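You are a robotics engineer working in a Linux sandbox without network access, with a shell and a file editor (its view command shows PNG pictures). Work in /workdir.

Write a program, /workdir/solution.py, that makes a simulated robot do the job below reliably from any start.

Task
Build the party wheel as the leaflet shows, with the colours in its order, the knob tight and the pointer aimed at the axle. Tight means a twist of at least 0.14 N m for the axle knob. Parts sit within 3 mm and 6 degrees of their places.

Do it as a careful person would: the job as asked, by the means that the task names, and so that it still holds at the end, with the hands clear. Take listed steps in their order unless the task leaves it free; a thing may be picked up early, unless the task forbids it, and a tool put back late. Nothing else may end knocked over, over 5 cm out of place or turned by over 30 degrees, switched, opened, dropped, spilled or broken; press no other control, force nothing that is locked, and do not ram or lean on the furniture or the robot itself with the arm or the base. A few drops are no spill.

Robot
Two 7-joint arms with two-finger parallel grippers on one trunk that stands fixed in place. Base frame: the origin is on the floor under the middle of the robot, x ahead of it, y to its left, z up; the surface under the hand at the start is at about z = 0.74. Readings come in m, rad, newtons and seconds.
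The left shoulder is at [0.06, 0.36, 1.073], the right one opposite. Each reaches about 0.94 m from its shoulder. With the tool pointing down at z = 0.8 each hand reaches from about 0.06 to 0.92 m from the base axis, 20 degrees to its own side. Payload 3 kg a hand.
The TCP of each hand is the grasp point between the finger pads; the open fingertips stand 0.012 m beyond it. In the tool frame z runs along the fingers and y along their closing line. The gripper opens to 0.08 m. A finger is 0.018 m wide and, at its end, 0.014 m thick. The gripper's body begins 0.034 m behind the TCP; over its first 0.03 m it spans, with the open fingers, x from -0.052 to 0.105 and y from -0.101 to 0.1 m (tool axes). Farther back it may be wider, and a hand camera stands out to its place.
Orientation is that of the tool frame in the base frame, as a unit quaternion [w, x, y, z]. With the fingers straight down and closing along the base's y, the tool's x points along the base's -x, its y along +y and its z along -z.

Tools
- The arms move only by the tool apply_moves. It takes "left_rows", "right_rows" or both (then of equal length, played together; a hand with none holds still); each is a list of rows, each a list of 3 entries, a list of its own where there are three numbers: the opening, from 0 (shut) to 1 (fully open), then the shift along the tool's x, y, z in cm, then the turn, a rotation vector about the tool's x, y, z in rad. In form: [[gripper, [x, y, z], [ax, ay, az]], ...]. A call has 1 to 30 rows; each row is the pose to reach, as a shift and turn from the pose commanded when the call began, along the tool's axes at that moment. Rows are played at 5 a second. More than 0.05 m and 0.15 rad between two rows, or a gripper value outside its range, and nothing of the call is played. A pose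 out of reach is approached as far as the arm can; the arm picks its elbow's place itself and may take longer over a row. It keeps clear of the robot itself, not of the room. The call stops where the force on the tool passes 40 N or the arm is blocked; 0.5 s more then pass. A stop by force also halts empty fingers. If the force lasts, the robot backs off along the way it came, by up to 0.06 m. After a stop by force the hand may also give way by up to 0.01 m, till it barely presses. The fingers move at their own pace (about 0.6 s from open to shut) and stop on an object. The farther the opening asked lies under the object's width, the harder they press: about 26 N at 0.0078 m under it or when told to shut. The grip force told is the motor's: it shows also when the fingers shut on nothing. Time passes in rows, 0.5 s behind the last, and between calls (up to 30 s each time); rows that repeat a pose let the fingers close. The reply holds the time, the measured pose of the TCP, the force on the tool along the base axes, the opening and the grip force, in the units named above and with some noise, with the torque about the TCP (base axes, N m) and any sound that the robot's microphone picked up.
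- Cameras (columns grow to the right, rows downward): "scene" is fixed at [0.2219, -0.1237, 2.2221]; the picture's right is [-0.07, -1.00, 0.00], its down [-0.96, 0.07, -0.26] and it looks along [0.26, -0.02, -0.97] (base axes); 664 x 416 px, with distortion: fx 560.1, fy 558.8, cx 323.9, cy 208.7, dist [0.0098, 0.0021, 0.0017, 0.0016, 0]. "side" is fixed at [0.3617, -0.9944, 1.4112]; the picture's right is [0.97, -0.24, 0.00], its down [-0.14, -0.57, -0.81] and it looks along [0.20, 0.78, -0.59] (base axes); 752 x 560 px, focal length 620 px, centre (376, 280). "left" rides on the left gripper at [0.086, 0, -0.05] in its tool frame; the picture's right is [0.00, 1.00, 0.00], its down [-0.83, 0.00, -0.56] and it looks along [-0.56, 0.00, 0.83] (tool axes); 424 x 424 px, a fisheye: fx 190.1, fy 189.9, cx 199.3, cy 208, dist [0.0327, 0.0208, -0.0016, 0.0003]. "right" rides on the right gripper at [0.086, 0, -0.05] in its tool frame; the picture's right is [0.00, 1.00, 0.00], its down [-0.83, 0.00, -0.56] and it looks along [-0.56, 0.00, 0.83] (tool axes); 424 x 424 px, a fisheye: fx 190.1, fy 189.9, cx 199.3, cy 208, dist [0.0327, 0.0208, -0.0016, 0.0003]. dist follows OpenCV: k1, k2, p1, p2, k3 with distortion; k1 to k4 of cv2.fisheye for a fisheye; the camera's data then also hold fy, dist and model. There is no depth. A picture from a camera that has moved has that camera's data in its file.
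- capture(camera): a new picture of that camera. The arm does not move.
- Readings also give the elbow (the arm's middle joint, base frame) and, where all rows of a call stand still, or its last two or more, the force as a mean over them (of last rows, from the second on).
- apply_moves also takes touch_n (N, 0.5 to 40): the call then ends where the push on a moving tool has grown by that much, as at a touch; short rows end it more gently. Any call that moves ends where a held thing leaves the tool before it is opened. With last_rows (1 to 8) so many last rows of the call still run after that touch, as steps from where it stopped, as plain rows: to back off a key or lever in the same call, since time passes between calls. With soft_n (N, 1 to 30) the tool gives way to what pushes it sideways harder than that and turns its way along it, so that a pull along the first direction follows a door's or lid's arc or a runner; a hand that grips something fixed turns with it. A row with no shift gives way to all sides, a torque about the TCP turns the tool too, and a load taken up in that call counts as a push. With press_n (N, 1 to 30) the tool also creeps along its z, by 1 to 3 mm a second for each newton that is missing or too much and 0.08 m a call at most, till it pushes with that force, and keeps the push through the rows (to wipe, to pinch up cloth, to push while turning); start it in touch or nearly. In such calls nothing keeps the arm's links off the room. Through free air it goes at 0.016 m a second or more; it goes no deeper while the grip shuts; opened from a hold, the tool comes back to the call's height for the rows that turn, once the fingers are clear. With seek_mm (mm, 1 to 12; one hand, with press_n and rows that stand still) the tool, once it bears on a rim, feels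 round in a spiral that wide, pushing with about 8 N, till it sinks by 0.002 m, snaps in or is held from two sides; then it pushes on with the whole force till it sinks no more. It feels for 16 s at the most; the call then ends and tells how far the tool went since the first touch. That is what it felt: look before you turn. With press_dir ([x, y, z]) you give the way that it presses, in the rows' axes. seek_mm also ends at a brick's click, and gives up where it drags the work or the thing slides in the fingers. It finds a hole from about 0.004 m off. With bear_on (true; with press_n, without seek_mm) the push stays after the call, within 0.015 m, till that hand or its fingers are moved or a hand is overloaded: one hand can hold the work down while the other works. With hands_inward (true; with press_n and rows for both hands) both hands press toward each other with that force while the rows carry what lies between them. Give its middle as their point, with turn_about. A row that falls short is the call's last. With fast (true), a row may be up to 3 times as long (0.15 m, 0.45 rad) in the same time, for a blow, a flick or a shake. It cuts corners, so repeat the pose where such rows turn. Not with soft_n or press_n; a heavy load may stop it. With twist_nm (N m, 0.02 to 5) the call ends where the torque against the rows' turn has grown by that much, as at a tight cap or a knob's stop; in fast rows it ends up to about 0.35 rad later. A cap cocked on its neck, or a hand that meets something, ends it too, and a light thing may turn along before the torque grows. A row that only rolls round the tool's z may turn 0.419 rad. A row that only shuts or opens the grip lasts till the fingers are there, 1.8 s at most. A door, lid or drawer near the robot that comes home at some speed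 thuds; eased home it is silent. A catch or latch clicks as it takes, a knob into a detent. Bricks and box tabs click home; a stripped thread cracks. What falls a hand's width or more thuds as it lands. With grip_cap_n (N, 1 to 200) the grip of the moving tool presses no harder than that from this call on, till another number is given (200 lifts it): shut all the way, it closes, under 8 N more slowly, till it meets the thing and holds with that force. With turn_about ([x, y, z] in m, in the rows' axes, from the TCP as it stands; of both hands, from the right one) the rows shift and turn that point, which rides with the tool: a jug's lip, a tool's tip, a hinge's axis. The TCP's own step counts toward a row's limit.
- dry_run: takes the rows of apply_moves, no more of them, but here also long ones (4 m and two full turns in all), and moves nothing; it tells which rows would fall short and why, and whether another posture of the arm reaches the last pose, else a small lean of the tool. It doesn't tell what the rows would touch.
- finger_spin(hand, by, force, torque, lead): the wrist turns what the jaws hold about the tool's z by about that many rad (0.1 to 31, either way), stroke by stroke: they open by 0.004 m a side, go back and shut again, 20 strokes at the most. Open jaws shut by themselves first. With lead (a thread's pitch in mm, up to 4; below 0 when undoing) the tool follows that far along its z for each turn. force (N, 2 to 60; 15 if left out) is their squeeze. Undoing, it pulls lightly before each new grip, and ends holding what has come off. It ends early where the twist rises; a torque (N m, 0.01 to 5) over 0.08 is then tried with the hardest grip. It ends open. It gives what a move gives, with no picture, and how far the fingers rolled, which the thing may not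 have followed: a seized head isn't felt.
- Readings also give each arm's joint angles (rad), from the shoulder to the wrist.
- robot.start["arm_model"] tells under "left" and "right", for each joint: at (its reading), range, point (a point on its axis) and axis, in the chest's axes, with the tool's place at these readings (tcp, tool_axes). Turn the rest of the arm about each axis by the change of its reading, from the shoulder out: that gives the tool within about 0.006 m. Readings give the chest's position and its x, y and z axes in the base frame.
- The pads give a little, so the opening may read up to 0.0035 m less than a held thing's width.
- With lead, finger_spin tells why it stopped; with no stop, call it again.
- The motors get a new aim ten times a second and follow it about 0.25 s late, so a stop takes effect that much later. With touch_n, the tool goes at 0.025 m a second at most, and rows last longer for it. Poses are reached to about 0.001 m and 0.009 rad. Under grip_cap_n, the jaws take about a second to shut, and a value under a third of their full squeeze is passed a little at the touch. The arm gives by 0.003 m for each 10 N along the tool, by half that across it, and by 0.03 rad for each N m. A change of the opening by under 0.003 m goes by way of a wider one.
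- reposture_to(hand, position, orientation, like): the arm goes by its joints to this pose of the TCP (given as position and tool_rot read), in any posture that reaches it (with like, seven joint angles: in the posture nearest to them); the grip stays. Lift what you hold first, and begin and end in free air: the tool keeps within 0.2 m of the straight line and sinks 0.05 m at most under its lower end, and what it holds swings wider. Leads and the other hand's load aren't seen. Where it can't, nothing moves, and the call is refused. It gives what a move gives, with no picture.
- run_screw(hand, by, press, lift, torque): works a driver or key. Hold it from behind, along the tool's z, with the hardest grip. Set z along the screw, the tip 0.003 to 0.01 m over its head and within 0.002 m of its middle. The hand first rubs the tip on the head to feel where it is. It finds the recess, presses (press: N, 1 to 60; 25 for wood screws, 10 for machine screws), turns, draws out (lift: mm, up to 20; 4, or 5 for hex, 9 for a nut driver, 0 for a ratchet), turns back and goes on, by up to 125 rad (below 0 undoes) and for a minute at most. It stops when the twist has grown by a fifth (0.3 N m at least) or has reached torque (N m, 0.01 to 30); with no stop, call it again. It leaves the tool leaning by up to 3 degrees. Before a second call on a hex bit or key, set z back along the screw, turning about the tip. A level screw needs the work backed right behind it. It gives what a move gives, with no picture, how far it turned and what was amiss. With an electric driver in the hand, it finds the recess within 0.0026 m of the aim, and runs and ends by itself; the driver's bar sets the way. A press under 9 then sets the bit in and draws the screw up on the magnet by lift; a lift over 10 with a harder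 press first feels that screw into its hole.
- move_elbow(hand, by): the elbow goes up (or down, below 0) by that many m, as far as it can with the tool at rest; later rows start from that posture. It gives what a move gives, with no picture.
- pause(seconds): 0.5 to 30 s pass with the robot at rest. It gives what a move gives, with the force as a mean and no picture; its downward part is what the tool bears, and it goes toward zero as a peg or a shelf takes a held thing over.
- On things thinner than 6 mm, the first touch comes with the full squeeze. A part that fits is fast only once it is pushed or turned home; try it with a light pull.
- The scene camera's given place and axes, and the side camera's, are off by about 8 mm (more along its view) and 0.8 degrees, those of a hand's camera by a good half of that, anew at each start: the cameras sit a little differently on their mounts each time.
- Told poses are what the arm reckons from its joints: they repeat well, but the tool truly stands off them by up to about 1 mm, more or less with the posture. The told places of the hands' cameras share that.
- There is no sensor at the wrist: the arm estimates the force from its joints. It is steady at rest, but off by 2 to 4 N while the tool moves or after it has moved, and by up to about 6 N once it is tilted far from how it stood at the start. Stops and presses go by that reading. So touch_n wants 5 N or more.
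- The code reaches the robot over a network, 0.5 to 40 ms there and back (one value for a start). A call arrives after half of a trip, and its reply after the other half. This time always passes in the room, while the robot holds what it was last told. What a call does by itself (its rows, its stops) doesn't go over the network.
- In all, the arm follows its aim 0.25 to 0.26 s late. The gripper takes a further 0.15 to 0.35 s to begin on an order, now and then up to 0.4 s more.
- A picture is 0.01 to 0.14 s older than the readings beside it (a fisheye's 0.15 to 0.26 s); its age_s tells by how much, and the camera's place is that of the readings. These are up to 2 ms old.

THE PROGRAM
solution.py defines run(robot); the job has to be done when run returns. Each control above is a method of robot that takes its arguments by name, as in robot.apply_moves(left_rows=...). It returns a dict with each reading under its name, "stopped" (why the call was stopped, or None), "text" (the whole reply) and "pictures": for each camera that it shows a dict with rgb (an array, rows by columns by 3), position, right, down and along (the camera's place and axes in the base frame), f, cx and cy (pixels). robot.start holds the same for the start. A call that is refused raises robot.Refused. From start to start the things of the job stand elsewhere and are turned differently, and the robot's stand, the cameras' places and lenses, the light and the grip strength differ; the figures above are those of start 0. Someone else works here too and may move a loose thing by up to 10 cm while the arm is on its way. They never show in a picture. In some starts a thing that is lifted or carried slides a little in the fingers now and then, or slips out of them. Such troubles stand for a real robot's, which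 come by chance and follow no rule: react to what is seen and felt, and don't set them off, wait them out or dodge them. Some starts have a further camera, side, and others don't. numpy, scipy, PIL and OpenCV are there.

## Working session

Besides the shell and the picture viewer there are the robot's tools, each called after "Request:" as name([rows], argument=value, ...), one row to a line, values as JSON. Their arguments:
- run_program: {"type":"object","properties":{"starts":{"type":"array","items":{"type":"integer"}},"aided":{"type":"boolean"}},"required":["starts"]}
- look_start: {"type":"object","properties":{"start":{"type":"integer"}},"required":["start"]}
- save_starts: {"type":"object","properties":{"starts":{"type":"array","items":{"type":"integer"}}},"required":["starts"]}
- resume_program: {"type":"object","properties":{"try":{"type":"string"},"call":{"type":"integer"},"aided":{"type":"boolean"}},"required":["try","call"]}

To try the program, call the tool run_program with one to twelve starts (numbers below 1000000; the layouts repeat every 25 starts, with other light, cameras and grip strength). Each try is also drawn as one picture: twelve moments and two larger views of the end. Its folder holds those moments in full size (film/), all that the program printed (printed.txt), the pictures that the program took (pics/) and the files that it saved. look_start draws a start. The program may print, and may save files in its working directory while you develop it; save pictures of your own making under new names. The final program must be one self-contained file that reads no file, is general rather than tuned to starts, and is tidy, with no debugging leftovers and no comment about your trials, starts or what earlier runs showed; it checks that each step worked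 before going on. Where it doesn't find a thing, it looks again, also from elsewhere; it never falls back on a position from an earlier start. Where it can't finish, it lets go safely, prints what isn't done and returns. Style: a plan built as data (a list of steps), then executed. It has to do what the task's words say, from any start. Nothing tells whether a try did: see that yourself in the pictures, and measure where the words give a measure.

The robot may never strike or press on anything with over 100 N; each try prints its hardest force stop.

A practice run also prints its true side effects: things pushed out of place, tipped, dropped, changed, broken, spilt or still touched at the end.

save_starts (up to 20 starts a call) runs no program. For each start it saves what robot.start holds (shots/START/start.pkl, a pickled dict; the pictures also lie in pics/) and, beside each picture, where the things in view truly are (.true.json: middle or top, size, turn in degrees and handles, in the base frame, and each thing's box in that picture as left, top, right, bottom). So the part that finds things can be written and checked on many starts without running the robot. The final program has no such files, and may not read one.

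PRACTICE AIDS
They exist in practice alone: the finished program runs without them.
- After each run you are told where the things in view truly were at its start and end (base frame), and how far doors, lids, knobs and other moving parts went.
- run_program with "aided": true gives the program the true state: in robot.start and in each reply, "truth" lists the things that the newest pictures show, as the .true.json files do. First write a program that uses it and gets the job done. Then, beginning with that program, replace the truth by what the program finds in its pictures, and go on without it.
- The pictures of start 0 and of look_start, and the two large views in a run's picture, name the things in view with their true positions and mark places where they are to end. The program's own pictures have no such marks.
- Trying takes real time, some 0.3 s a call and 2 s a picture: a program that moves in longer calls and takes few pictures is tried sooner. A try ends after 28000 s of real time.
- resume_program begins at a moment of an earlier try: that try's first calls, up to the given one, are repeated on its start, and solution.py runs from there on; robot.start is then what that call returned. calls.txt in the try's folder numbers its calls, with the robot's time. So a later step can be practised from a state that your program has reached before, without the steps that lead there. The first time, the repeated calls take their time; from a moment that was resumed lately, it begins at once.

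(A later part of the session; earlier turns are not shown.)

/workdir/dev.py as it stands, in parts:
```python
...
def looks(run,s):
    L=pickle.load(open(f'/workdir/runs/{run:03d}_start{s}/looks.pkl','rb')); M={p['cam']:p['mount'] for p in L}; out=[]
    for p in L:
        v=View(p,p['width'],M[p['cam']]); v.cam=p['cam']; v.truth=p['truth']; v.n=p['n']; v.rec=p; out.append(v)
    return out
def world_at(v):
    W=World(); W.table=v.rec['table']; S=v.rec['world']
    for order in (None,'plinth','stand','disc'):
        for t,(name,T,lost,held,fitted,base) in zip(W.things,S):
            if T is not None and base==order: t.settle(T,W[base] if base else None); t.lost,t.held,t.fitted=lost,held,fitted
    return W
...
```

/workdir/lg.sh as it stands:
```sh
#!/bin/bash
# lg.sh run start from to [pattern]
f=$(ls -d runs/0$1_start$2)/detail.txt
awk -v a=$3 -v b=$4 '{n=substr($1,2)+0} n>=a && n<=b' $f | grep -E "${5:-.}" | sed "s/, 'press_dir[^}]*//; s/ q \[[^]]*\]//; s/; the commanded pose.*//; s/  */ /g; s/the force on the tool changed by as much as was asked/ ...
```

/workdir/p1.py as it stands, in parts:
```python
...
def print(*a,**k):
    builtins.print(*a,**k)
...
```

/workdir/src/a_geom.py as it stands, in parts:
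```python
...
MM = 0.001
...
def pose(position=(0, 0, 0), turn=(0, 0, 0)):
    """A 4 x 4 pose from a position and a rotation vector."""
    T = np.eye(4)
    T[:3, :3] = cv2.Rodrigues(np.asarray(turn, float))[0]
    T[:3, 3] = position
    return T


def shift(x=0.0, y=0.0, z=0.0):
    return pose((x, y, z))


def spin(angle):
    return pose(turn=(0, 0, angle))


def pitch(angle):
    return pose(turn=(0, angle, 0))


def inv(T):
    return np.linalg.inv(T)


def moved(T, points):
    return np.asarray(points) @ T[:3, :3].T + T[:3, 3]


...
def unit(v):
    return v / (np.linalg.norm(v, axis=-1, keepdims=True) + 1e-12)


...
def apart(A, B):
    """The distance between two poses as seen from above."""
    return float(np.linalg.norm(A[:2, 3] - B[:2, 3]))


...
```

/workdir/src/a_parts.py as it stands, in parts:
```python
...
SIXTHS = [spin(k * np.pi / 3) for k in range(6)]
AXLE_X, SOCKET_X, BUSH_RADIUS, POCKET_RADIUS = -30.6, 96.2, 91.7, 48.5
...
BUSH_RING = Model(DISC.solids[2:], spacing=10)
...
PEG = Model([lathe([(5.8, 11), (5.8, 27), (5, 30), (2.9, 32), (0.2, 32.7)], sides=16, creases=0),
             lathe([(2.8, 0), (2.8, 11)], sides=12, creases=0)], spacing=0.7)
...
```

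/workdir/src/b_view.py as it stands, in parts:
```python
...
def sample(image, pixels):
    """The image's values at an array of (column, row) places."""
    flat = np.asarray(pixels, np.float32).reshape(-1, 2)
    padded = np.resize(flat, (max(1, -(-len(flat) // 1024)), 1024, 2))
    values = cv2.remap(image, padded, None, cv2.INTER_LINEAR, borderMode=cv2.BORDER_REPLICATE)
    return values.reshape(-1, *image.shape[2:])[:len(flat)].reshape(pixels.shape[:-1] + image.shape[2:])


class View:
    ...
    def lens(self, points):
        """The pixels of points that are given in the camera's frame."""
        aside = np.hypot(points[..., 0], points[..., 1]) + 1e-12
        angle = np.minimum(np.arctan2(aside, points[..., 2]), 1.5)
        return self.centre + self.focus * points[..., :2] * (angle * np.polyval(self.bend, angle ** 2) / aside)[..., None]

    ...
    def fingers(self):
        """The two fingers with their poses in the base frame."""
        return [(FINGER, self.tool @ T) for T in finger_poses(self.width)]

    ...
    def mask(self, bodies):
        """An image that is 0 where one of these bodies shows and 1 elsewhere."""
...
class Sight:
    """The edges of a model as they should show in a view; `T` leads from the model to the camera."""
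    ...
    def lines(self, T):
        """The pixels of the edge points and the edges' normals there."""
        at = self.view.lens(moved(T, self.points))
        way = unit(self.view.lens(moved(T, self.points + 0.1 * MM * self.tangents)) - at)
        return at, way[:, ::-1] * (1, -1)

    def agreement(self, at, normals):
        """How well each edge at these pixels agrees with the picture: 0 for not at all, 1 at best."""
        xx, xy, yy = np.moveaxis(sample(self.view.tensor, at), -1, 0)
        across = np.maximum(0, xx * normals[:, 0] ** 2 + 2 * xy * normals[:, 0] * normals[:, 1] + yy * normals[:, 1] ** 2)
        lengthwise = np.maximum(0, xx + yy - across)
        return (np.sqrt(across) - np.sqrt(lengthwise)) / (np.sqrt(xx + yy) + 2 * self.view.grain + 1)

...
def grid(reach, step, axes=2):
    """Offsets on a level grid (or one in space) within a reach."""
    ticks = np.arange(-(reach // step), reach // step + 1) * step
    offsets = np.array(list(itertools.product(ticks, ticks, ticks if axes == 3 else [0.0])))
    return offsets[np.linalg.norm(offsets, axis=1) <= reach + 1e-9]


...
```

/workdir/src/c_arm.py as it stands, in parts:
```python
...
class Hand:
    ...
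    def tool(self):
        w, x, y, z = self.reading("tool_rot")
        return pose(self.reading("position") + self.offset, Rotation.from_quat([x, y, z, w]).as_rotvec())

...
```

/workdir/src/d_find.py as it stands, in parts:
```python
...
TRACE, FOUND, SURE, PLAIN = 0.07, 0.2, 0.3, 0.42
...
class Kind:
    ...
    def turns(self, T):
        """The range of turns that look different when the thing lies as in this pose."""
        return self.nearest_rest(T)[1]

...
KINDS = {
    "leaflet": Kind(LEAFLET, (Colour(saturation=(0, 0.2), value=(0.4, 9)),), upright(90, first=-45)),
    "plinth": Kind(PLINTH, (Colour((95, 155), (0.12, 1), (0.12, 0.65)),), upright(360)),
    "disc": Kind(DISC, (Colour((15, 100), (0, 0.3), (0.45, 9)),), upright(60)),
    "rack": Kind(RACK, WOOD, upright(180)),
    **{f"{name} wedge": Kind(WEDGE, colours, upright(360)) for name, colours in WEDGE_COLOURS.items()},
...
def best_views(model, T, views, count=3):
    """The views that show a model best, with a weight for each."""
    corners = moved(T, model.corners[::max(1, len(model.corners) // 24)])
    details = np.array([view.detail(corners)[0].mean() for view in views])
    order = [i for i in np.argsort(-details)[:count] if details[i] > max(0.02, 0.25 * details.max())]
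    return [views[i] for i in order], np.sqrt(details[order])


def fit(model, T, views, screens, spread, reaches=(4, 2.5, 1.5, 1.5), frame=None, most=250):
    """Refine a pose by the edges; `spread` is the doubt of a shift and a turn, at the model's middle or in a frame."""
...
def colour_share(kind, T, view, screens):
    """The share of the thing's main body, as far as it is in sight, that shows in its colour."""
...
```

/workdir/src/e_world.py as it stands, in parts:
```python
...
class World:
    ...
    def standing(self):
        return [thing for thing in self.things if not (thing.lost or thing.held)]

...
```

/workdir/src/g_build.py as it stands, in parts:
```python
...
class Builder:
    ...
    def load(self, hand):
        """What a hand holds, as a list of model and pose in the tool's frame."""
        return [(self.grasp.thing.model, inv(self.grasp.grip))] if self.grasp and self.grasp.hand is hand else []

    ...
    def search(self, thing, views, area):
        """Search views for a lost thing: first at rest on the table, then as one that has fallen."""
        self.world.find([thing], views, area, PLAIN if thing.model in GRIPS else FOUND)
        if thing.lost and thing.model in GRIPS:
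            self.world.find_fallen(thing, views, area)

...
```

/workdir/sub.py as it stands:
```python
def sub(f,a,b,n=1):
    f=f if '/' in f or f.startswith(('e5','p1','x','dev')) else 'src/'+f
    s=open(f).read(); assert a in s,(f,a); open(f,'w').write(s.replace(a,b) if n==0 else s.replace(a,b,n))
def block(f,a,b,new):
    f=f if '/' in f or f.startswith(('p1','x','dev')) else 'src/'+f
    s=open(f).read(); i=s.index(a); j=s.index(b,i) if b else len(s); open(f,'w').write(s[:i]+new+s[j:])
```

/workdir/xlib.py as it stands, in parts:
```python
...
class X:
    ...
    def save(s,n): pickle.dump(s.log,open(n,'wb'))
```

View /workdir/runs/021_start138/film.png

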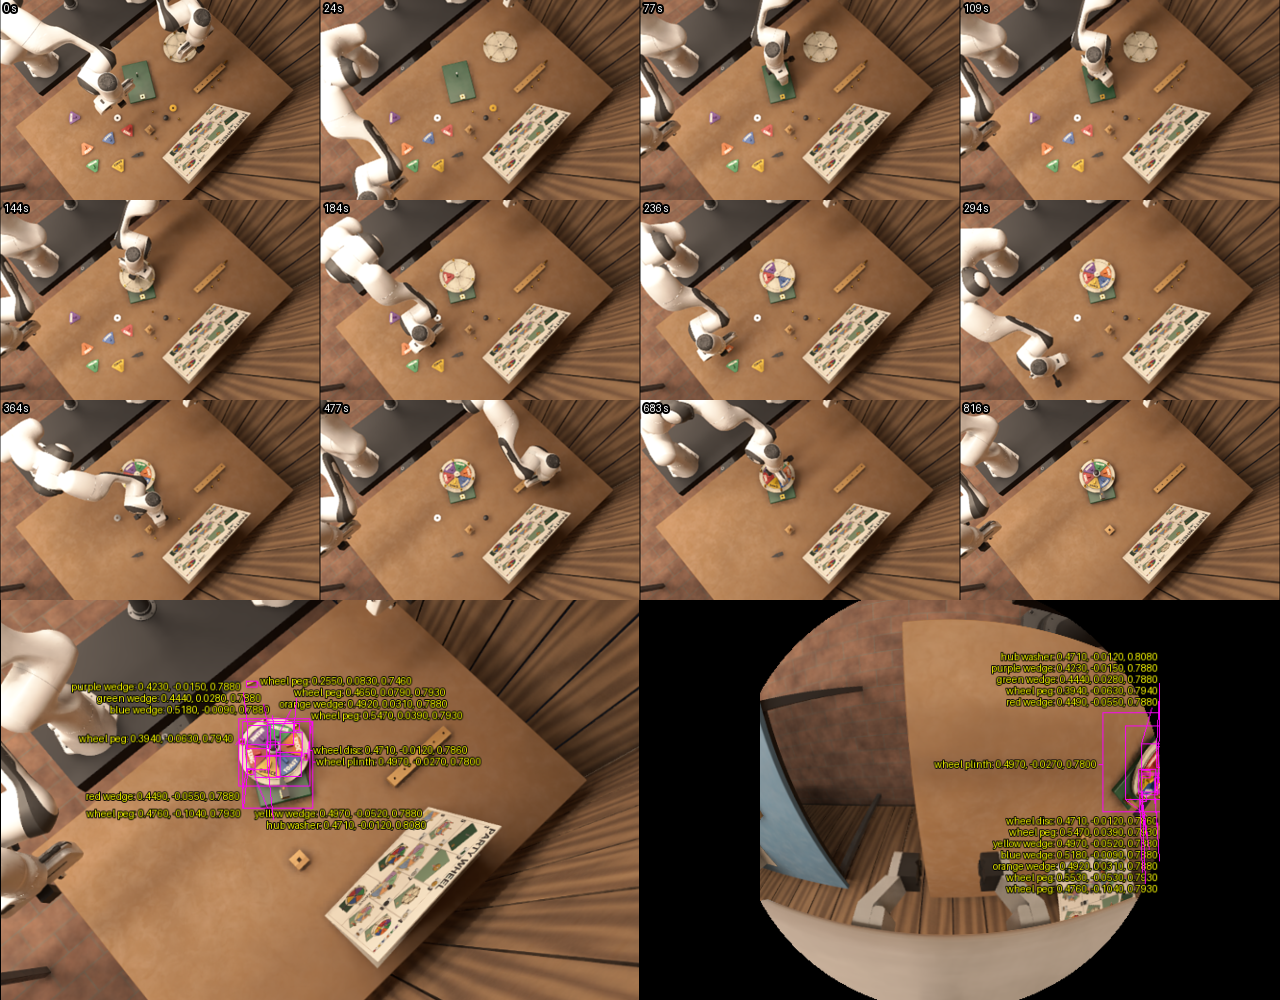

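```bash
cd /workdir && W=200 ./lg.sh 21 149 398 440
```

```text
[398 927s] r 2 {'touch_n': 6} [445.2 -2.1 67.7] F [ 0.8 -0.3 -1.2] w 15.6 row 2: TOUCH
[399 927s] hold post C [ 0.1 0. -1. ] [0. 0.3 0.1] vs 1
[399 927s] insert True
[400 928s] r 1 [446.2 -1.4 67. ] F [ 0.4 0.1 -0.9] w 29.7 
[401 930s] r 4 [445.4 -2. 116.8] F [ 0.4 0. -1.2] w 29.7 
[402 930s] look right disc s-1.00 d0.6/0.2 err[0.2 0.8 0. ] tilt 0
[402 930s] SITS post True 0.31/1.0 0.31/1.4 
[402 930s] CHOOSE fit_in pointer right at [ 772.5 -143.4 0. ] lean 0 roll 63 cost 0.8 slack 0.053 to [444.5 -3.4]
[403 934s] r 10 [ 772.8 -142.6 66.2] F [ 1. 0.3 -0.7] w 33.7 
[404 934s] look right pointer s0.68 d0.1/0.4 
[405 936s] r 2 [ 772.8 -142.7 49.6] F [ 0.5 -0.9 -0.6] w 33.7 
[406 937s] r 8 {'touch_n': 10} [ 773.3 -143.3 35.3] F [-1.4 -0.7 0.7] w 33.7 row 6: TOUCH
[406 937s] PRINT pointer onto the post: the fingers did not close on the pointer as they should
[407 938s] r 4 [ 773.4 -143.2 86. ] F [ 0.6 -0.8 -1. ] w 33.7 
[408 941s] r 10 [ 743.7 -151.7 199.9] F [-1.1 -0.2 -0.2] w 79.6 
[409 941s] look right 
[409 941s] PRINT found pointer [ 772.1 -144.2 0. ] tilt 0 
[409 941s] CHOOSE fit_in pointer right at [ 772.1 -144.2 0. ] lean 0 roll 63 cost 0.8 slack 0.054 to [444.5 -3.4]
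[410 946s] r 10 [ 771.8 -144.8 64.6] F [ 0. -0.1 0.6] w 33.7 
[411 946s] look right pointer s0.67 d0.6/0.3 
[412 947s] r 2 [ 771.8 -143.5 49.5] F [-0.4 -1. 0.4] w 33.7 
[413 949s] r 7 {'touch_n': 10} [ 772.4 -143.4 23.7] F [-0.3 -1.6 -1. ] w 33.7 row 7: TOUCH
[413 949s] PRINT pointer onto the post: the fingers did not close on the pointer as they should
[414 951s] r 4 [ 772.9 -143.3 74.5] F [ 0.4 -0.7 -0.1] w 33.7 
[415 953s] r 10 [ 744.5 -152.7 199.7] F [-0.2 -1.6 -0.4] w 80.1 
[416 953s] look right 
[416 953s] PRINT found pointer [ 772.3 -144.2 0. ] tilt 0 
[416 953s] CHOOSE relay pointer right at [ 772.3 -144.2 0. ] lean 25 roll -117 cost 3.2 slack 0.082 to [ 700. -100.]
[417 961s] r 19 [ 771.9 -143.9 67.5] F [-0.3 -0.5 -1.1] w 34.1 
[418 961s] look right pointer s0.55 d0.4/0.0 
[419 963s] r 2 [ 772. -144.5 52.3] F [-0.7 -0.9 -1.9] w 34.1 
[420 965s] r 8 {'touch_n': 10} [ 772.3 -145.4 24.3] F [-0.3 0.3 -1.3] w 34.1 row 8: TOUCH
[420 965s] PRINT pointer onto the post: the fingers did not close on the pointer as they should
[421 966s] r 4 [ 772.4 -144.7 74. ] F [-0.6 -1.2 -2.2] w 34.1 
[422 971s] r 19 [ 743.5 -152.5 200.4] F [-0.4 -1.2 -0.4] w 79.9 
[423 971s] look right 
[423 971s] PRINT found pointer [ 772. -144.1 0. ] tilt 0 
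[423 971s] CHOOSE relay pointer right at [ 772. -144.1 0. ] lean 25 roll -117 cost 3.3 slack 0.082 to [ 700. -100.]
[424 979s] r 19 [ 772.5 -143.8 66.6] F [-1.3 -0.8 -1. ] w 33.9 
[425 979s] look right pointer s0.55 d0.1/-0.1 
[426 980s] r 2 [ 771.9 -143.9 52.1] F [-1. -0.4 -0.3] w 33.9 
[427 982s] r 7 {'touch_n': 10} [ 771.8 -144.4 18.4] F [-2.2 0.8 1. ] w 33.9 
[428 983s] r 1 [ 771.4 -144.2 17.4] F [-1.4 0.5 0.5] w 19.4 
[429 983s] hold pointer J [ 0.8 0. -0.1] [ 0. -0.2 -0.1] vs 0
[430 985s] r 4 [ 772.2 -144.3 67. ] F [-0.5 -0.4 -0.5] w 19.4 
[431 989s] r 16 [ 733.5 -120.6 67.3] F [-0.2 -1.5 0.3] w 19.4 
[432 993s] r 15 [700.6 -98.7 66.5] F [ 0.2 -1. 1.5] w 19.4 
[433 993s] look right 
[433 993s] hold pointer C [-0. -0. -0.] [ 0. -0.1 -0. ] vs 0
[434 995s] r 2 [699.6 -99.9 31.7] F [-0.6 -0.7 0.8] w 19.4 
[435 997s] r 9 {'touch_n': 5} [700.5 -99.2 17.5] F [-1.6 -1.4 4.2] w 19.4 
[436 998s] r 1 [700.7 -99.3 15.5] F [-1. -1.3 1.4] w 34.3 
[437 1000s] r 4 [700.3 -99.4 65.9] F [ 0.8 -1.5 -1.3] w 34.3 
[437 1000s] CHOOSE fit_in pointer right at [ 700. -100. 0.] lean 15 roll -112 cost 1.8 slack 0.122 to [444.5 -3.4]
[438 1006s] r 29 [700.3 -99.2 65.8] F [ 0.3 -0.7 -1.4] w 34.3 
[439 1006s] look right pointer s0.55 d0.9/0.4 
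[440 1008s] r 2 [ 700.3 -100.9 51.6] F [-0.1 0.3 -1.8] w 34.3 
```

```bash
cd /workdir && cat q9.py q4.py; W=200 ./lg.sh 21 138 274 286; OMP_NUM_THREADS=1 python q9.py 21:138:273 21:138:276 21:138:278 21:138:189 21:138:191 21:138:260 && cp v/a.png v/b.png && OMP_NUM_THREADS=1 python q4.py 21 138 "(389,31,90)" 276 278 285 295 && grep -h TOUCH <(for s in 110 130 138 149; do W=200 ./lg.sh 21 $s 0 999 touch_n; done) | awk '{print}' | head -90
```

```text
from dev import *
import sys
ims=[];lab=[]
for a in sys.argv[1:]:
    run,s,n=map(int,a.split(':')); L=looks(run,s); v=at(L,n); h=v.rec['held']; C=inv(v.camera)
    p=v.pixels(v.tool[:3,3])
    ims.append(draw(v,[(KINDS[h[0]].model,C@v.tool@inv(h[2]),())],box=(p[0]-45,p[1]-62,90),k=315)); lab.append(a)
sheet(ims,'v/a.png',4,lab)
from dev import *
import sys
run,s=int(sys.argv[1]),int(sys.argv[2]); L=looks(run,s); ims=[]; lab=[]
box=eval(sys.argv[3])
for n in sys.argv[4:]:
    v=at(L,int(n)); i=L.index(v); W=world_at(L[min(i+1,len(L)-1)] if n.startswith('0') else v); C=inv(v.camera)
    items=[(t.model,C@t.pose,()) for t in W.things if t.place is not None and not t.lost and not t.held and t.name not in('leaflet',) and 'wedge' not in t.name]
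    ims.append(draw(v,items,box=box,k=420)); lab.append(v.n)
sheet(ims,'v/a.png',3,lab)
[274 480s] l 4 [799.6 317.6 77.4] F [ 0.2 0. -0.4] w 10.8 
[275 483s] l 13 [388.7 31.2 128.6] F [ 0.2 -0.9 -1.3] w 10.8 
[276 483s] look left disc s-1.00 d0.8/-0.2 err[0.4 1.4 0. ] tilt 0
[276 483s] hold peg C [-0.2 0. 0.1] [ 0. -0.4 0. ] err[ 0.2 0.3 -0.1] tilt 0 vs 1
[277 487s] l 10 {'touch_n': 8} [390.2 33. 79. ] F [-0.9 0.8 -0.4] w 10.8 
[278 487s] look left disc s-1.00 d0.7/0.0 err[-0. 0.9 0. ] tilt 0
[278 487s] hold peg C [-1.2 -0. 0.1] [ 0. -12.6 -0. ] err[ 0.7 -2.9 0.1] tilt 0 vs 13
[279 490s] l 3 [388.9 30.5 78.1] F [ 1.4 0.2 -0.9] w 10.8 
[280 491s] l 2 [389.4 31.5 78.1] F [ 0.4 -1. -1.2] w 10.8 
[281 491s] l 2 [388.8 31.4 78.6] F [ 0.8 -1.3 -1.1] w 10.8 
[282 493s] l 9 {'touch_n': 6} [388.8 31. 71.3] F [0.3 0.2 0.5] w 10.8 row 6: TOUCH
[282 493s] insert True
[283 494s] l 1 [388.8 31.1 71.3] F [0.5 0. 0. ] w 25.8 
[284 496s] l 4 [388.9 31.1 121.2] F [-0.2 0.1 -0.1] w 25.8 
[285 496s] look left disc s-1.00 d0.4/0.1 err[0.1 1.2 0. ] tilt 0
[285 496s] SITS peg True 0.32/1.6 0.31/1.7 err[-76.8 -48.6 -0.1] tilt 0
[286 502s] l 15 [450.7 440.7 288.3] F [ 0.2 -1. -1.1] w 25.8 
[286 502s] CHOOSE fit_in washer right at [ 574.2 -251.9 0. ] lean 0 roll 48 cost 0.1 slack 0.268 to [471.1 -9.8]
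[59 127s] l 29 {'touch_n': 6} [ 512.5 -151.3 56.5] F [-1. 1.1 -0.1] w 31.5 row 29: TOUCH
[76 156s] r 8 {'touch_n': 6} [ 496.4 -194.2 60.5] F [ 2.6 -0.2 0.7] w 9.1 row 7: TOUCH
[112 214s] r 7 {'touch_n': 6} [ 467.9 -157.4 57.6] F [ 0.9 2.1 -1.8] w 9.5 row 7: TOUCH
[130 244s] r 6 {'touch_n': 6} [ 532.9 -108.7 58.6] F [-0.8 0. -0.2] w 9.5 row 6: TOUCH
[148 270s] r 11 {'touch_n': 6} [ 541. -188.2 67.1] F [-1.6 1. -1.2] w 8.7 row 8: TOUCH
[307 534s] r 4 {'touch_n': 6} [ 513.6 -152. 97.6] F [ 0.3 1.7 -1. ] w 28.9 row 4: TOUCH
[329 737s] r 10 {'touch_n': 6} [ 391.2 -118.8 67.9] F [ 0.6 -0.9 0.1] w 15.6 row 10: TOUCH
[347 770s] r 9 {'touch_n': 6} [ 389.9 -118.9 89.5] F [1.7 1.1 0.3] w 19.4 row 9: TOUCH
[78 163s] r 7 {'touch_n': 6} [ 585.1 -107.6 57.7] F [-0.3 -1. 2.3] w 9.4 row 7: TOUCH
[96 189s] r 7 {'touch_n': 6} [545.7 -82.3 57.9] F [-0.1 -2.7 1.9] w 9.4 row 7: TOUCH
[114 215s] r 6 {'touch_n': 6} [626.6 -83.9 58.2] F [-1.2 -1. 1.7] w 9.4 row 6: TOUCH
[151 276s] r 7 {'touch_n': 6} [546.3 -36.8 58.5] F [-0.4 0.1 2.2] w 9.2 row 7: TOUCH
[169 305s] r 7 {'touch_n': 6} [586.6 -13.9 58.2] F [ 0. -0.7 2.2] w 9.4 row 7: TOUCH
[188 338s] l 10 {'touch_n': 6} [633.1 18.9 72. ] F [-0.7 -0.2 1.3] w 11.0 row 7: TOUCH
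[275 478s] l 9 {'touch_n': 6} [ 632.9 -138.9 69.4] F [ 0.2 -0.7 0.3] w 11.0 row 7: TOUCH
[293 510s] l 12 {'touch_n': 6} [586.3 -59.4 80.1] F [-1.6 -0.7 2.9] w 36.1 row 12: TOUCH
[310 539s] r 4 {'touch_n': 6} [586.2 -58.1 97.4] F [-0.3 1. 0.4] w 29.0 row 4: TOUCH
[332 747s] r 10 {'touch_n': 6} [712.9 -62.4 81.6] F [ 0.6 -2.8 2.7] w 15.6 row 4: TOUCH
[359 796s] r 9 {'touch_n': 6} [712.8 -61.7 90. ] F [ 0.6 -1.2 2.2] w 19.1 row 9: TOUCH
[73 144s] l 29 {'touch_n': 6} [470.7 -10.2 56.6] F [ 0.5 -0.6 -1.9] w 30.8 row 29: TOUCH
[108 201s] r 8 {'touch_n': 6} [517. -9.5 60.3] F [0.5 0.1 0.8] w 8.9 row 8: TOUCH
[126 229s] r 7 {'touch_n': 6} [424.1 -12.7 58. ] F [-0.8 -0.7 1.1] w 9.1 row 7: TOUCH
[142 254s] r 6 {'touch_n': 6} [492.6 31. 58.3] F [ 0. -2.1 0.8] w 9.1 row 6: TOUCH
[160 282s] r 6 {'touch_n': 6} [495.4 -50.8 57.4] F [ 0.4 -1.8 0.2] w 9.1 row 6: TOUCH
[176 308s] r 7 {'touch_n': 6} [446.3 28.9 58.4] F [-0.1 -0.9 0.2] w 9.1 row 7: TOUCH
[282 493s] l 9 {'touch_n': 6} [388.8 31. 71.3] F [0.3 0.2 0.5] w 10.8 row 6: TOUCH
[301 525s] r 11 {'touch_n': 6} [471.4 -11.7 78.3] F [ 0.5 -0.5 0.7] w 36.3 row 11: TOUCH
[317 548s] r 4 {'touch_n': 6} [470.5 -11.8 97.1] F [ 0.6 0.5 -3.5] w 28.7 row 4: TOUCH
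[339 770s] r 10 {'touch_n': 6} [581.4 -71.3 80.4] F [-1.5 -0.9 0. ] w 15.4 row 3: TOUCH
[28 73s] l 6 {'touch_n': 6} [922.5 243.8 25. ] F [-0.4 2.1 1.3] w 80.1 row 6: TOUCH
[106 213s] r 6 {'touch_n': 6} [ 428.4 -136.8 61.6] F [-0.6 0.5 0.4] w 9.5 row 5: TOUCH
[127 261s] r 6 {'touch_n': 6} [443.2 -92.9 57.9] F [-0.6 -0.8 1.3] w 9.5 row 6: TOUCH
[145 289s] r 7 {'touch_n': 6} [ 502.6 -162.8 61.6] F [ 0.3 -0.1 1.7] w 9.2 row 7: TOUCH
[159 316s] r 9 {'touch_n': 5} [ 543.2 -340.3 25.3] F [-0.1 -1.7 2. ] w 19.4 row 9: TOUCH
[190 381s] r 6 {'touch_n': 6} [ 909.8 -431.7 22.6] F [0.3 0.7 1.5] w 79.6 row 6: TOUCH
[206 425s] r 9 {'touch_n': 6} [ 830.7 -412.7 33.2] F [-0.6 0. 1.8] w 79.6 row 4: TOUCH
[211 433s] r 9 {'touch_n': 6} [ 831.8 -414.3 32.8] F [ 0.5 -0.8 1.9] w 79.6 row 4: TOUCH
[306 590s] l 9 {'touch_n': 6} [384.8 -95.8 70.4] F [-0.4 1.2 0.5] w 11.0 row 7: TOUCH
[360 680s] r 12 {'touch_n': 6} [ 471.8 -126.2 78.3] F [ 0.3 -0.9 -1.1] w 37.0 row 12: TOUCH
[376 704s] r 4 {'touch_n': 6} [ 471.6 -126.5 96.7] F [0. 0.3 0.2] w 29.0 row 4: TOUCH
[396 913s] r 10 {'touch_n': 6} [445.6 -2.3 80.6] F [-0.1 -0.5 -1.5] w 15.6 row 5: TOUCH
[398 927s] r 2 {'touch_n': 6} [445.2 -2.1 67.7] F [ 0.8 -0.3 -1.2] w 15.6 row 2: TOUCH
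[406 937s] r 8 {'touch_n': 10} [ 773.3 -143.3 35.3] F [-1.4 -0.7 0.7] w 33.7 row 6: TOUCH
[413 949s] r 7 {'touch_n': 10} [ 772.4 -143.4 23.7] F [-0.3 -1.6 -1. ] w 33.7 row 7: TOUCH
[420 965s] r 8 {'touch_n': 10} [ 772.3 -145.4 24.3] F [-0.3 0.3 -1.3] w 34.1 row 8: TOUCH
[453 1030s] r 9 {'touch_n': 6} [445. -3.5 103.4] F [-0.6 -1.4 0.7] w 19.1 row 4: TOUCH
```

View /workdir/v/b.png

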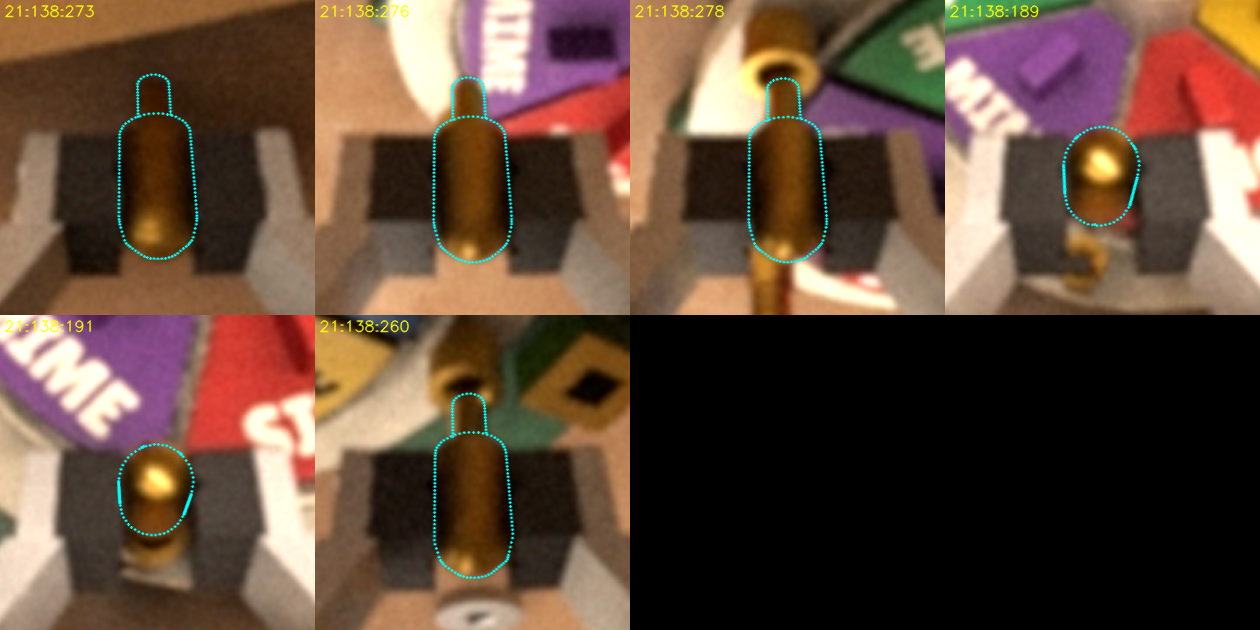

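```bash
cd /workdir && cat q10.py; OMP_NUM_THREADS=1 python q4.py 21 138 "(140,150,130)" 276 278 285 267 197 248
```

```text
from dev import *
import sys
ims=[];lab=[]
for a in sys.argv[1:]:
    run,s,n=map(int,a.split(':')[:3]); L=looks(run,s); v=at(L,n); W=world_at(v); C=inv(v.camera); only=a.split(':')[3:]
    ims.append(draw(v,[(t.model,C@t.pose,()) for t in W.things if t.place is not None and not t.lost and not t.held and (not only or t.name in only)],box=(0,0,424),k=424)); lab.append(a)
sheet(ims,'v/a.png',3,lab)
```

View /workdir/v/a.png

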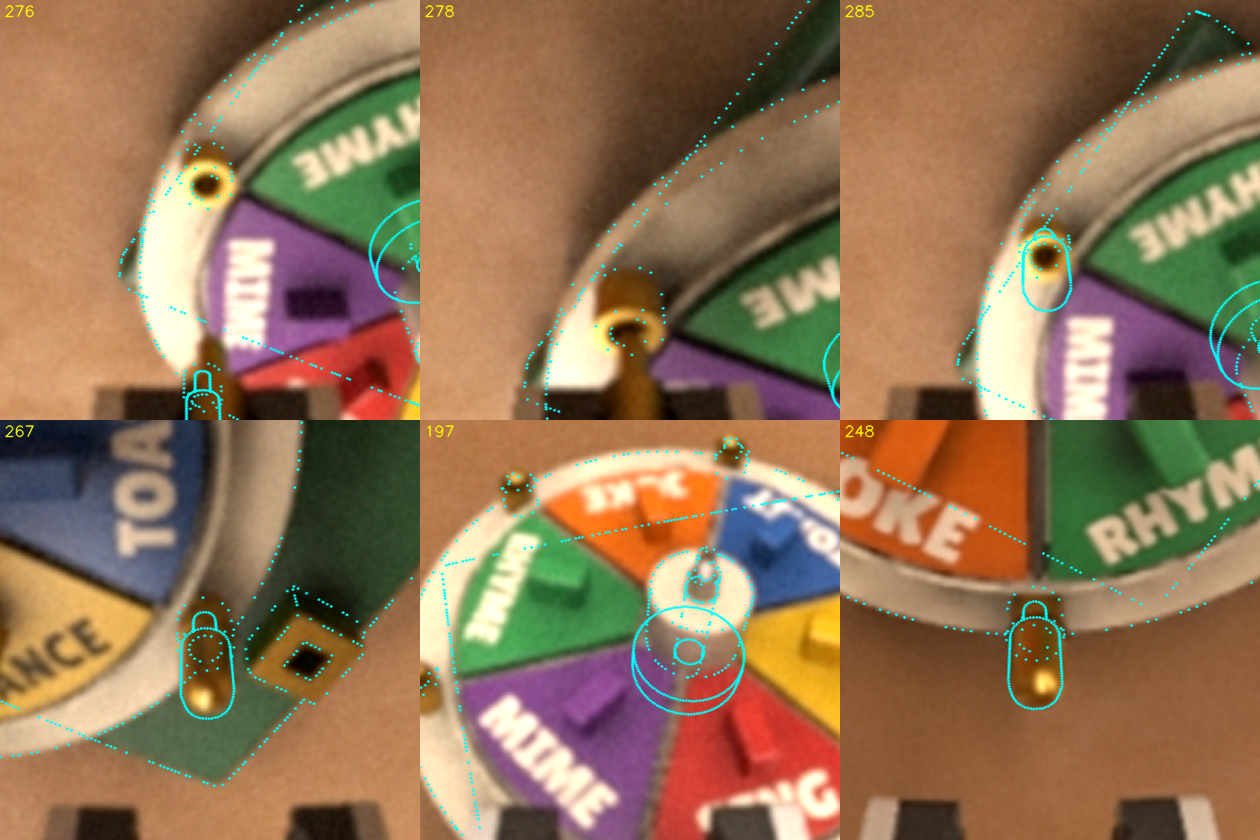

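```bash
cd /workdir && sed -n 60,200p dev.py; cat q11.py; ls runs | tail -30; du -sh runs
```

```text
    m0=V[0].mount if mount0 is None else mount0
    def parts(x):
        T=shift(*x[:3])@T0@spin(x[3]); out=[]
        for k,n in enumerate(names):
            y=x[10+6*k:16+6*k].copy()
            if pieces[n][2][4]<0: y[4]=y[3]
            for P in pieces[n][1]: out.append((pieces[n][0],T@P@aff(y[:3],1+y[3:])))
        return T,out
    def scene(x):
        M=m0@pose(x[4:7],x[7:10]); T,out=parts(x); E=[]
        for v in V:
            C=inv(v.tool@M); W=[(m,C@A) for m,A in out]
            F=[(FINGER,inv(M)@f) for f in finger_poses(v.width)] if 'FINGER' in globals() else []
            E+=[(v,m,A,[w for w in W if w[1] is not A]+F) for m,A in W]
        return E
    x,s=adjust(scene,sp,reaches)
    T,out=parts(x); M=m0@pose(x[4:7],x[7:10])
    print('pose',(T[:3,3]*1000).round(2),np.degrees(yaw_of(T)).round(2),'mount',((inv(NOMINAL_MOUNT)@M)[:3,3]*1000).round(2),np.degrees(turn_of(inv(NOMINAL_MOUNT)@M)).round(3),'support',np.mean(s).round(3))
    for k,n in enumerate(names):
        y=x[10+6*k:16+6*k].copy()
        if pieces[n][2][4]<0: y[4]=y[3]
        m=pieces[n][0]; pts=m.points[m.rim_weight>0] if m.solids[0].weight==0 else m.corners
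        c=moved(pieces[n][1][0]@aff(y[:3],1+y[3:]),pts)*1000
        print('  ',n,'min',c.min(0).round(2),'max',c.max(0).round(2),'size',(c.max(0)-c.min(0)).round(2),'mid',((c.max(0)+c.min(0))/2).round(2))
    E=scene(x); n=len(out)
    return T,M,[[(e[1],e[2],e[3]) for e in E[i*n:(i+1)*n]] for i in range(len(V))]
def log(s): return pickle.load(open(glob.glob(f'/workdir/runs/01[4-6]_start{s}/log.pkl')[0],'rb'))

def views(s):
    M=pickle.load(open('/workdir/mounts.pkl','rb'))[s]; out=[]
    for p in log(s):
        v=View(p,p['width'],M[p['cam']]); v.cam=p['cam']; v.tag=p['tag']; v.truth=p['truth']; out.append(v)
    return out

def looks(run,s):
    L=pickle.load(open(f'/workdir/runs/{run:03d}_start{s}/looks.pkl','rb')); M={p['cam']:p['mount'] for p in L}; out=[]
    for p in L:
        v=View(p,p['width'],M[p['cam']]); v.cam=p['cam']; v.truth=p['truth']; v.n=p['n']; v.rec=p; out.append(v)
    return out
def world_at(v):
    W=World(); W.table=v.rec['table']; S=v.rec['world']
    for order in (None,'plinth','stand','disc'):
        for t,(name,T,lost,held,fitted,base) in zip(W.things,S):
            if T is not None and base==order: t.settle(T,W[base] if base else None); t.lost,t.held,t.fitted=lost,held,fitted
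    return W
def at(L,n): return next(v for v in L if v.n>=n)
def show(v,W,k=2,only=None):
    C=inv(v.camera); items=[(t.model,C@t.pose,()) for t in W.things if t.place is not None and not t.lost and not t.held and (only is None or t.name in only)]
    h=v.rec['held']
    if h and h[1]==v.cam: items.append((KINDS[h[0]].model,C@v.tool@inv(h[2]),()))
    return draw(v,items,box=(0,0,424),k=k)
from dev import *
from q8 import cases, report, NAME
import q8
DP={}
for s in (110,125,130,133,138,149):
    for v in looks(20,s):
        d=[t for t in v.truth if t['name']=='wheel disc']
        if d: DP[s,v.n]=shift(*d[0]['centre'][:2],TABLE_Z+0.028)@spin(np.radians([x for k,x in d[0].items() if 'turn' in k or 'yaw' in k][0]))
C=cases([(20,s) for s in (110,125,130,133,138,149)]); K={id(c[4]):(c[0],c[1]) for c in C}
report(C,lambda kind,T,v,*p:(in_fingers(kind,T,v,p,[(BUSH_RING,DP[K[id(v)]])] if kind.model is PEG and K[id(v)] in DP else []),0))
015_start113
015_start115
015_start117
015_start118
016_start110
016_start114
016_start116
016_start119
016_start120
016_start121
016_start122
016_start123
016_start124
017_start110
018_start105
018_start111
018_start112
018_start124
019_start101
019_start110
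020_start110
020_start125
020_start130
020_start133
020_start138
020_start149
021_start110
021_start130
021_start138
021_start149
1.8G	runs
```

```bash
cd /workdir && python - <<'E'
from sub import sub, block
block('d_find.py','def in_fingers(','def colour_share(','''def evidence(kind, T, view, offsets, screens, alike, sideways=1.0):
    """How well edges and colour bear out a pose moved by each offset, and the share of the edges that counts.

    Edges in front of the bodies that look `alike` don't count, upright ones in the picture only by `sideways`.
    """
    camera = inv(view.camera)
    sight = Sight(view, kind.model, camera @ T, [(model, camera @ S) for model, S in view.fingers() + screens], 200)
    at, normals = sight.lines(camera @ T)
    outside, coloured = view.mask([(kind.model, T)]), kind.coloured(view.hsv).astype(np.float32)
    outward = sample(outside, at + 3 * normals) - sample(outside, at - 3 * normals)
    at = view.lens(moved(camera @ T, sight.points) + (offsets @ camera[:3, :3].T)[:, None])
    contrast = outward * (sample(coloured, at - 2 * normals) - sample(coloured, at + 2 * normals))
    weight = sight.weight * (sideways + (1 - sideways) * np.abs(normals[:, 1]))
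    counts = sample(view.mask(alike), at) * weight / (weight.sum() + 1e-9)
    return (counts * (sight.agreement(at, normals) + 0.4 * contrast)).sum(1), counts.sum(1) * sight.share


def in_fingers(kind, T, view, play, alike):
    """The pose of a held thing that may have gone aside, sagged and tipped between the pads by about `play`."""
    (aside, sag, tip), tried = play, []
    frame = pose(view.tool[:3, 3]) @ spin(np.arctan2(-view.tool[0, 1], view.tool[1, 1]))
    steps = np.array(list(itertools.product(aside * np.linspace(-2.5, 2.5, 7), [0], sag * np.linspace(-2.5, 2.5, 51))))
    offsets = steps @ frame[:3, :3].T
    for angle in tip * np.linspace(-2.5, 2.5, 11):
        tipped = frame @ pitch(angle) @ inv(frame) @ T
        support, _ = evidence(kind, tipped, view, offsets, [], alike, 0.13)
        change = np.linalg.norm(steps, axis=1) / (2.5 * MM) + abs(angle) / 0.1
        merit = support - 0.02 * ((steps[:, 0] / aside) ** 2 + (angle / tip) ** 2) - 0.09 * np.minimum(change, 1)
        tried.append((merit.max(), pose(offsets[merit.argmax()]) @ tipped))
    spread = (min(aside, MM), 0.7 * MM, min(sag, 0.7 * MM), 0, min(tip, 0.015), 0.01 if kind.turns(T) else 0)
    fitted, support = fit(kind.model, max(tried, key=lambda t: t[0])[1], [view], [], spread, (2.5, 1.5, 1.5), frame)
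    return fitted if support[0] > TRACE else T


''')
E
cat > q12.py <<'E'
from dev import *
from multiprocessing import Pool
def one(rs):
    run,s=rs; L=looks(run,s); out=[]; occupied=[]
    for i,v in enumerate(L[:-1]):
        W=world_at(L[i+1]); d=W['disc']
        if not d.fitted or v.rec['held'] or not world_at(v)['disc'].fitted: continue
        tp=[np.array(t['centre']) for t in v.truth if t['name']=='wheel peg']
        for k,sx in enumerate(SIXTHS):
            T=d.pose@sx@shift(BUSH_RADIUS*MM,0,9.5*MM); c=moved(T,(0,0,0.016))
            vs,w=best_views(PEG,T,[v])
            if not vs: continue
            there=any(np.linalg.norm(p-c)<0.005 for p in tp) or any(t.fitted and t.name=='peg' and apart(t.pose,T)<.004 and not (s==138 and apart(T,shift(.389,.031))<.01) for t in world_at(v).things)
            scr=[(t.model,t.pose) for t in W.standing() if apart(t.pose,T)<.25 and not (t.name=='peg' and apart(t.pose,T)<.004)]
            alike=[(BUSH_RING,d.pose)]+[(t.model,t.pose) for t in W.standing() if t.name=='peg' and apart(t.pose,T)>.004]
            try: sup,share=evidence(KINDS['peg'],T,v,grid(2*MM,MM),scr,alike)
            except Exception as e: continue
            j=sup.argmax(); ang=np.degrees(np.arccos(unit(v.camera[:3,3]-c)[2]))
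            out.append((run,s,v.n,k,there,sup[j],share[j],w[0],ang,share[len(share)//2]))
    return out
if __name__=='__main__':
    R=sum(Pool(2).map(one,[(21,110),(21,130),(21,138),(21,149),(20,125),(20,133),(19,101)]),[])
    A=np.array(R,float); np.save('q12.npy',A)
    for lo,hi in ((0,.15),(.15,.25),(.25,.35),(.35,.5),(.5,1.1)):
      for w0,w1 in ((0.3,.6),(.6,1),(1,9)):
        for th in (0,1):
            m=(A[:,9]>=lo)&(A[:,9]<hi)&(A[:,4]==th)&(A[:,7]>w0)&(A[:,7]<=w1)
            if m.any(): print((lo,hi),(w0,w1),th,m.sum(),np.percentile((A[m,5]/(A[m,6]+.05)),[0,5,50,95,100]))
E
OMP_NUM_THREADS=1 python q12.py
```

```text
(0, 0.15) (0.3, 0.6) 0 18 [-1.401 -0.606  0.     8.67   9.702]
(0, 0.15) (0.3, 0.6) 1 9 [0.    0.    3.611 7.805 8.253]
(0, 0.15) (0.6, 1) 0 3 [0.    0.224 2.236 4.038 4.238]
(0, 0.15) (1, 9) 0 3 [0.239 0.241 0.265 0.901 0.972]
(0, 0.15) (1, 9) 1 13 [0.411 0.426 0.518 0.849 0.921]
(0.15, 0.25) (0.3, 0.6) 0 12 [-0.562 -0.46  -0.14   0.8    0.901]
(0.15, 0.25) (0.3, 0.6) 1 5 [1.847 1.851 2.547 2.937 2.958]
(0.15, 0.25) (0.6, 1) 0 3 [-0.565 -0.474  0.351  1.162  1.252]
(0.15, 0.25) (1, 9) 0 5 [0.016 0.05  0.244 0.478 0.513]
(0.15, 0.25) (1, 9) 1 2 [0.718 0.719 0.722 0.726 0.726]
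(0.25, 0.35) (0.3, 0.6) 0 18 [-0.395 -0.332 -0.078  0.228  0.24 ]
(0.25, 0.35) (0.3, 0.6) 1 6 [1.4   1.499 2.09  2.417 2.428]
(0.25, 0.35) (0.6, 1) 0 3 [-0.114 -0.088  0.149  0.381  0.407]
(0.25, 0.35) (0.6, 1) 1 2 [2.002 2.004 2.029 2.053 2.056]
(0.25, 0.35) (1, 9) 0 7 [0.217 0.233 0.456 0.697 0.759]
(0.25, 0.35) (1, 9) 1 13 [0.203 0.267 0.882 1.119 1.189]
(0.35, 0.5) (0.3, 0.6) 0 34 [-0.418 -0.207 -0.012  0.103  0.415]
(0.35, 0.5) (0.3, 0.6) 1 17 [1.135 1.162 1.553 2.016 2.093]
(0.35, 0.5) (0.6, 1) 0 130 [-0.285 -0.104  0.016  0.278  0.622]
(0.35, 0.5) (0.6, 1) 1 74 [0.472 1.083 1.385 1.573 1.608]
(0.35, 0.5) (1, 9) 0 108 [-0.082 -0.013  0.133  0.454  0.561]
(0.35, 0.5) (1, 9) 1 96 [0.719 0.888 1.28  1.552 1.624]
(0.5, 1.1) (0.3, 0.6) 0 2 [-0.103 -0.095 -0.026  0.042  0.05 ]
(0.5, 1.1) (0.6, 1) 0 10 [-0.137 -0.125 -0.003  0.061  0.081]
(0.5, 1.1) (0.6, 1) 1 1 [1.696 1.696 1.696 1.696 1.696]
(0.5, 1.1) (1, 9) 0 11 [-0.04  -0.016  0.043  0.186  0.262]
(0.5, 1.1) (1, 9) 1 2 [1.239 1.249 1.34  1.43  1.44 ]
```

```bash
cd /workdir && python - <<'E'
from sub import sub, block
sub('d_find.py',"counts.sum(1) * sight.share","counts.sum(1)")
sub('./q12.py',"share[len(share)//2]))","share[len(share)//2],search(v,PEG,T,grid(0,1),v.fingers()+scr)[1]))")
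sub('./q12.py',"m=(A[:,9]>=lo)&","m=(A[:,10]>.45)&(A[:,9]>=lo)&")
sub('./q12.py',"((0,.15),(.15,.25),(.25,.35),(.35,.5),(.5,1.1))","((0,.15),(.15,.3),(.3,.45),(.45,.6),(.6,1.1))")
E
OMP_NUM_THREADS=1 python q12.py; python -c "
import numpy as np; np.set_printoptions(suppress=True,precision=2,linewidth=200)
A=np.load('q12.npy'); r=A[:,5]/(A[:,6]+.05); ok=(A[:,10]>.45)&(A[:,9]>.3)&(A[:,7]>.3)
print(np.c_[A,r][ok&(A[:,4]==0)&(r>.3)]); print(np.c_[A,r][ok&(A[:,4]==1)&(r<.6)]); print(np.c_[A,r][(A[:,1]==138)&(A[:,2]==285)])"
```

```text
(0, 0.15) (1, 9) 1 11 [0.355 0.365 0.518 0.747 0.809]
(0.15, 0.3) (1, 9) 0 1 [0.413 0.413 0.413 0.413 0.413]
(0.15, 0.3) (1, 9) 1 4 [0.359 0.36  0.463 0.565 0.566]
(0.3, 0.45) (1, 9) 0 6 [0.178 0.187 0.391 0.585 0.629]
(0.3, 0.45) (1, 9) 1 12 [0.249 0.424 0.714 0.901 0.951]
(0.45, 0.6) (0.6, 1) 0 1 [0.235 0.235 0.235 0.235 0.235]
(0.45, 0.6) (1, 9) 0 11 [-0.03  -0.006  0.095  0.282  0.297]
(0.45, 0.6) (1, 9) 1 15 [0.151 0.421 0.753 0.874 0.879]
(0.6, 1.1) (0.3, 0.6) 0 28 [-0.135 -0.109 -0.005  0.06   0.239]
(0.6, 1.1) (0.3, 0.6) 1 14 [0.69  0.691 0.894 1.021 1.056]
(0.6, 1.1) (0.6, 1) 0 137 [-0.175 -0.067  0.01   0.169  0.381]
(0.6, 1.1) (0.6, 1) 1 74 [0.293 0.671 0.844 0.951 1.001]
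(0.6, 1.1) (1, 9) 0 109 [-0.051 -0.008  0.068  0.3    0.353]
(0.6, 1.1) (1, 9) 1 84 [0.545 0.593 0.839 0.973 1.012]
[[ 21.   110.    79.     1.     0.     0.26   0.77   1.41  31.61   0.7    0.6    0.31]
 [ 21.   110.   133.     3.     0.     0.32   0.87   1.17  43.43   0.82   0.56   0.35]
 [ 21.   110.   151.     2.     0.     0.26   0.71   1.35  26.97   0.63   0.64   0.34]
 [ 21.   110.   202.     3.     0.     0.27   0.6    1.81  11.6    0.36   0.8    0.42]
 [ 21.   138.    76.     2.     0.     0.25   0.65   1.85  15.24   0.45   0.76   0.36]
 [ 21.   138.   232.     0.     0.     0.13   0.16   1.31  14.63   0.38   0.76   0.63]
 [ 21.   149.    89.     5.     0.     0.28   0.84   1.5   37.02   0.77   0.57   0.31]
 [ 20.   125.    64.     1.     0.     0.32   0.66   2.02  12.44   0.41   0.79   0.45]
 [ 20.   133.   295.     3.     0.     0.31   0.77   0.66  48.13   0.76   0.55   0.38]
 [ 19.   101.   106.     2.     0.     0.28   0.75   1.45  35.23   0.72   0.6    0.34]
 [ 19.   101.   136.     3.     0.     0.26   0.74   1.43  35.43   0.68   0.6    0.33]]
[[ 21.   110.   332.     0.     1.     0.45   0.86   0.97  46.37   0.83   0.55   0.49]
 [ 21.   130.   278.     0.     1.     0.48   0.76   1.29  29.45   0.69   0.6    0.59]
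 [ 21.   130.   296.     0.     1.     0.43   0.74   0.89  36.98   0.74   0.55   0.54]
 [ 21.   138.   214.     5.     1.     0.48   0.79   1.24  38.01   0.74   0.59   0.57]
 [ 21.   138.   304.     5.     1.     0.35   0.57   1.57  11.35   0.37   0.78   0.57]
 [ 21.   149.   254.     0.     1.     0.46   0.73   1.23  38.12   0.73   0.6    0.59]
 [ 20.   125.   200.     5.     1.     0.45   0.73   1.28  37.59   0.75   0.57   0.57]
 [ 20.   133.   295.     0.     1.     0.05   0.29   1.15  19.51   0.46   0.65   0.15]
 [ 20.   133.   295.     1.     1.     0.22   0.7    0.81  40.85   0.7    0.56   0.29]
 [ 20.   133.   295.     5.     1.     0.09   0.32   1.21  14.09   0.38   0.76   0.25]
 [ 20.   133.   297.     0.     1.     0.42   0.72   1.16  34.8    0.77   0.57   0.54]
 [ 20.   133.   372.     0.     1.     0.35   0.6    1.61  20.85   0.54   0.66   0.54]
 [ 19.   101.   203.     5.     1.     0.37   0.64   1.28  20.79   0.49   0.66   0.54]
 [ 19.   101.   239.     5.     1.     0.51   0.83   1.25  40.16   0.79   0.57   0.58]]
[[ 21.   138.   285.     0.     1.     0.66   0.9    0.5   59.39   0.87   0.51   0.69]
 [ 21.   138.   285.     1.     1.     0.74   0.85   0.65  52.5    0.83   0.53   0.83]
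 [ 21.   138.   285.     2.     1.     0.61   0.68   1.09  32.81   0.73   0.57   0.84]
 [ 21.   138.   285.     3.     0.     0.2    0.63   1.17  28.37   0.6    0.65   0.3 ]
 [ 21.   138.   285.     4.     1.     0.75   0.88   0.71  50.29   0.83   0.53   0.8 ]]
```

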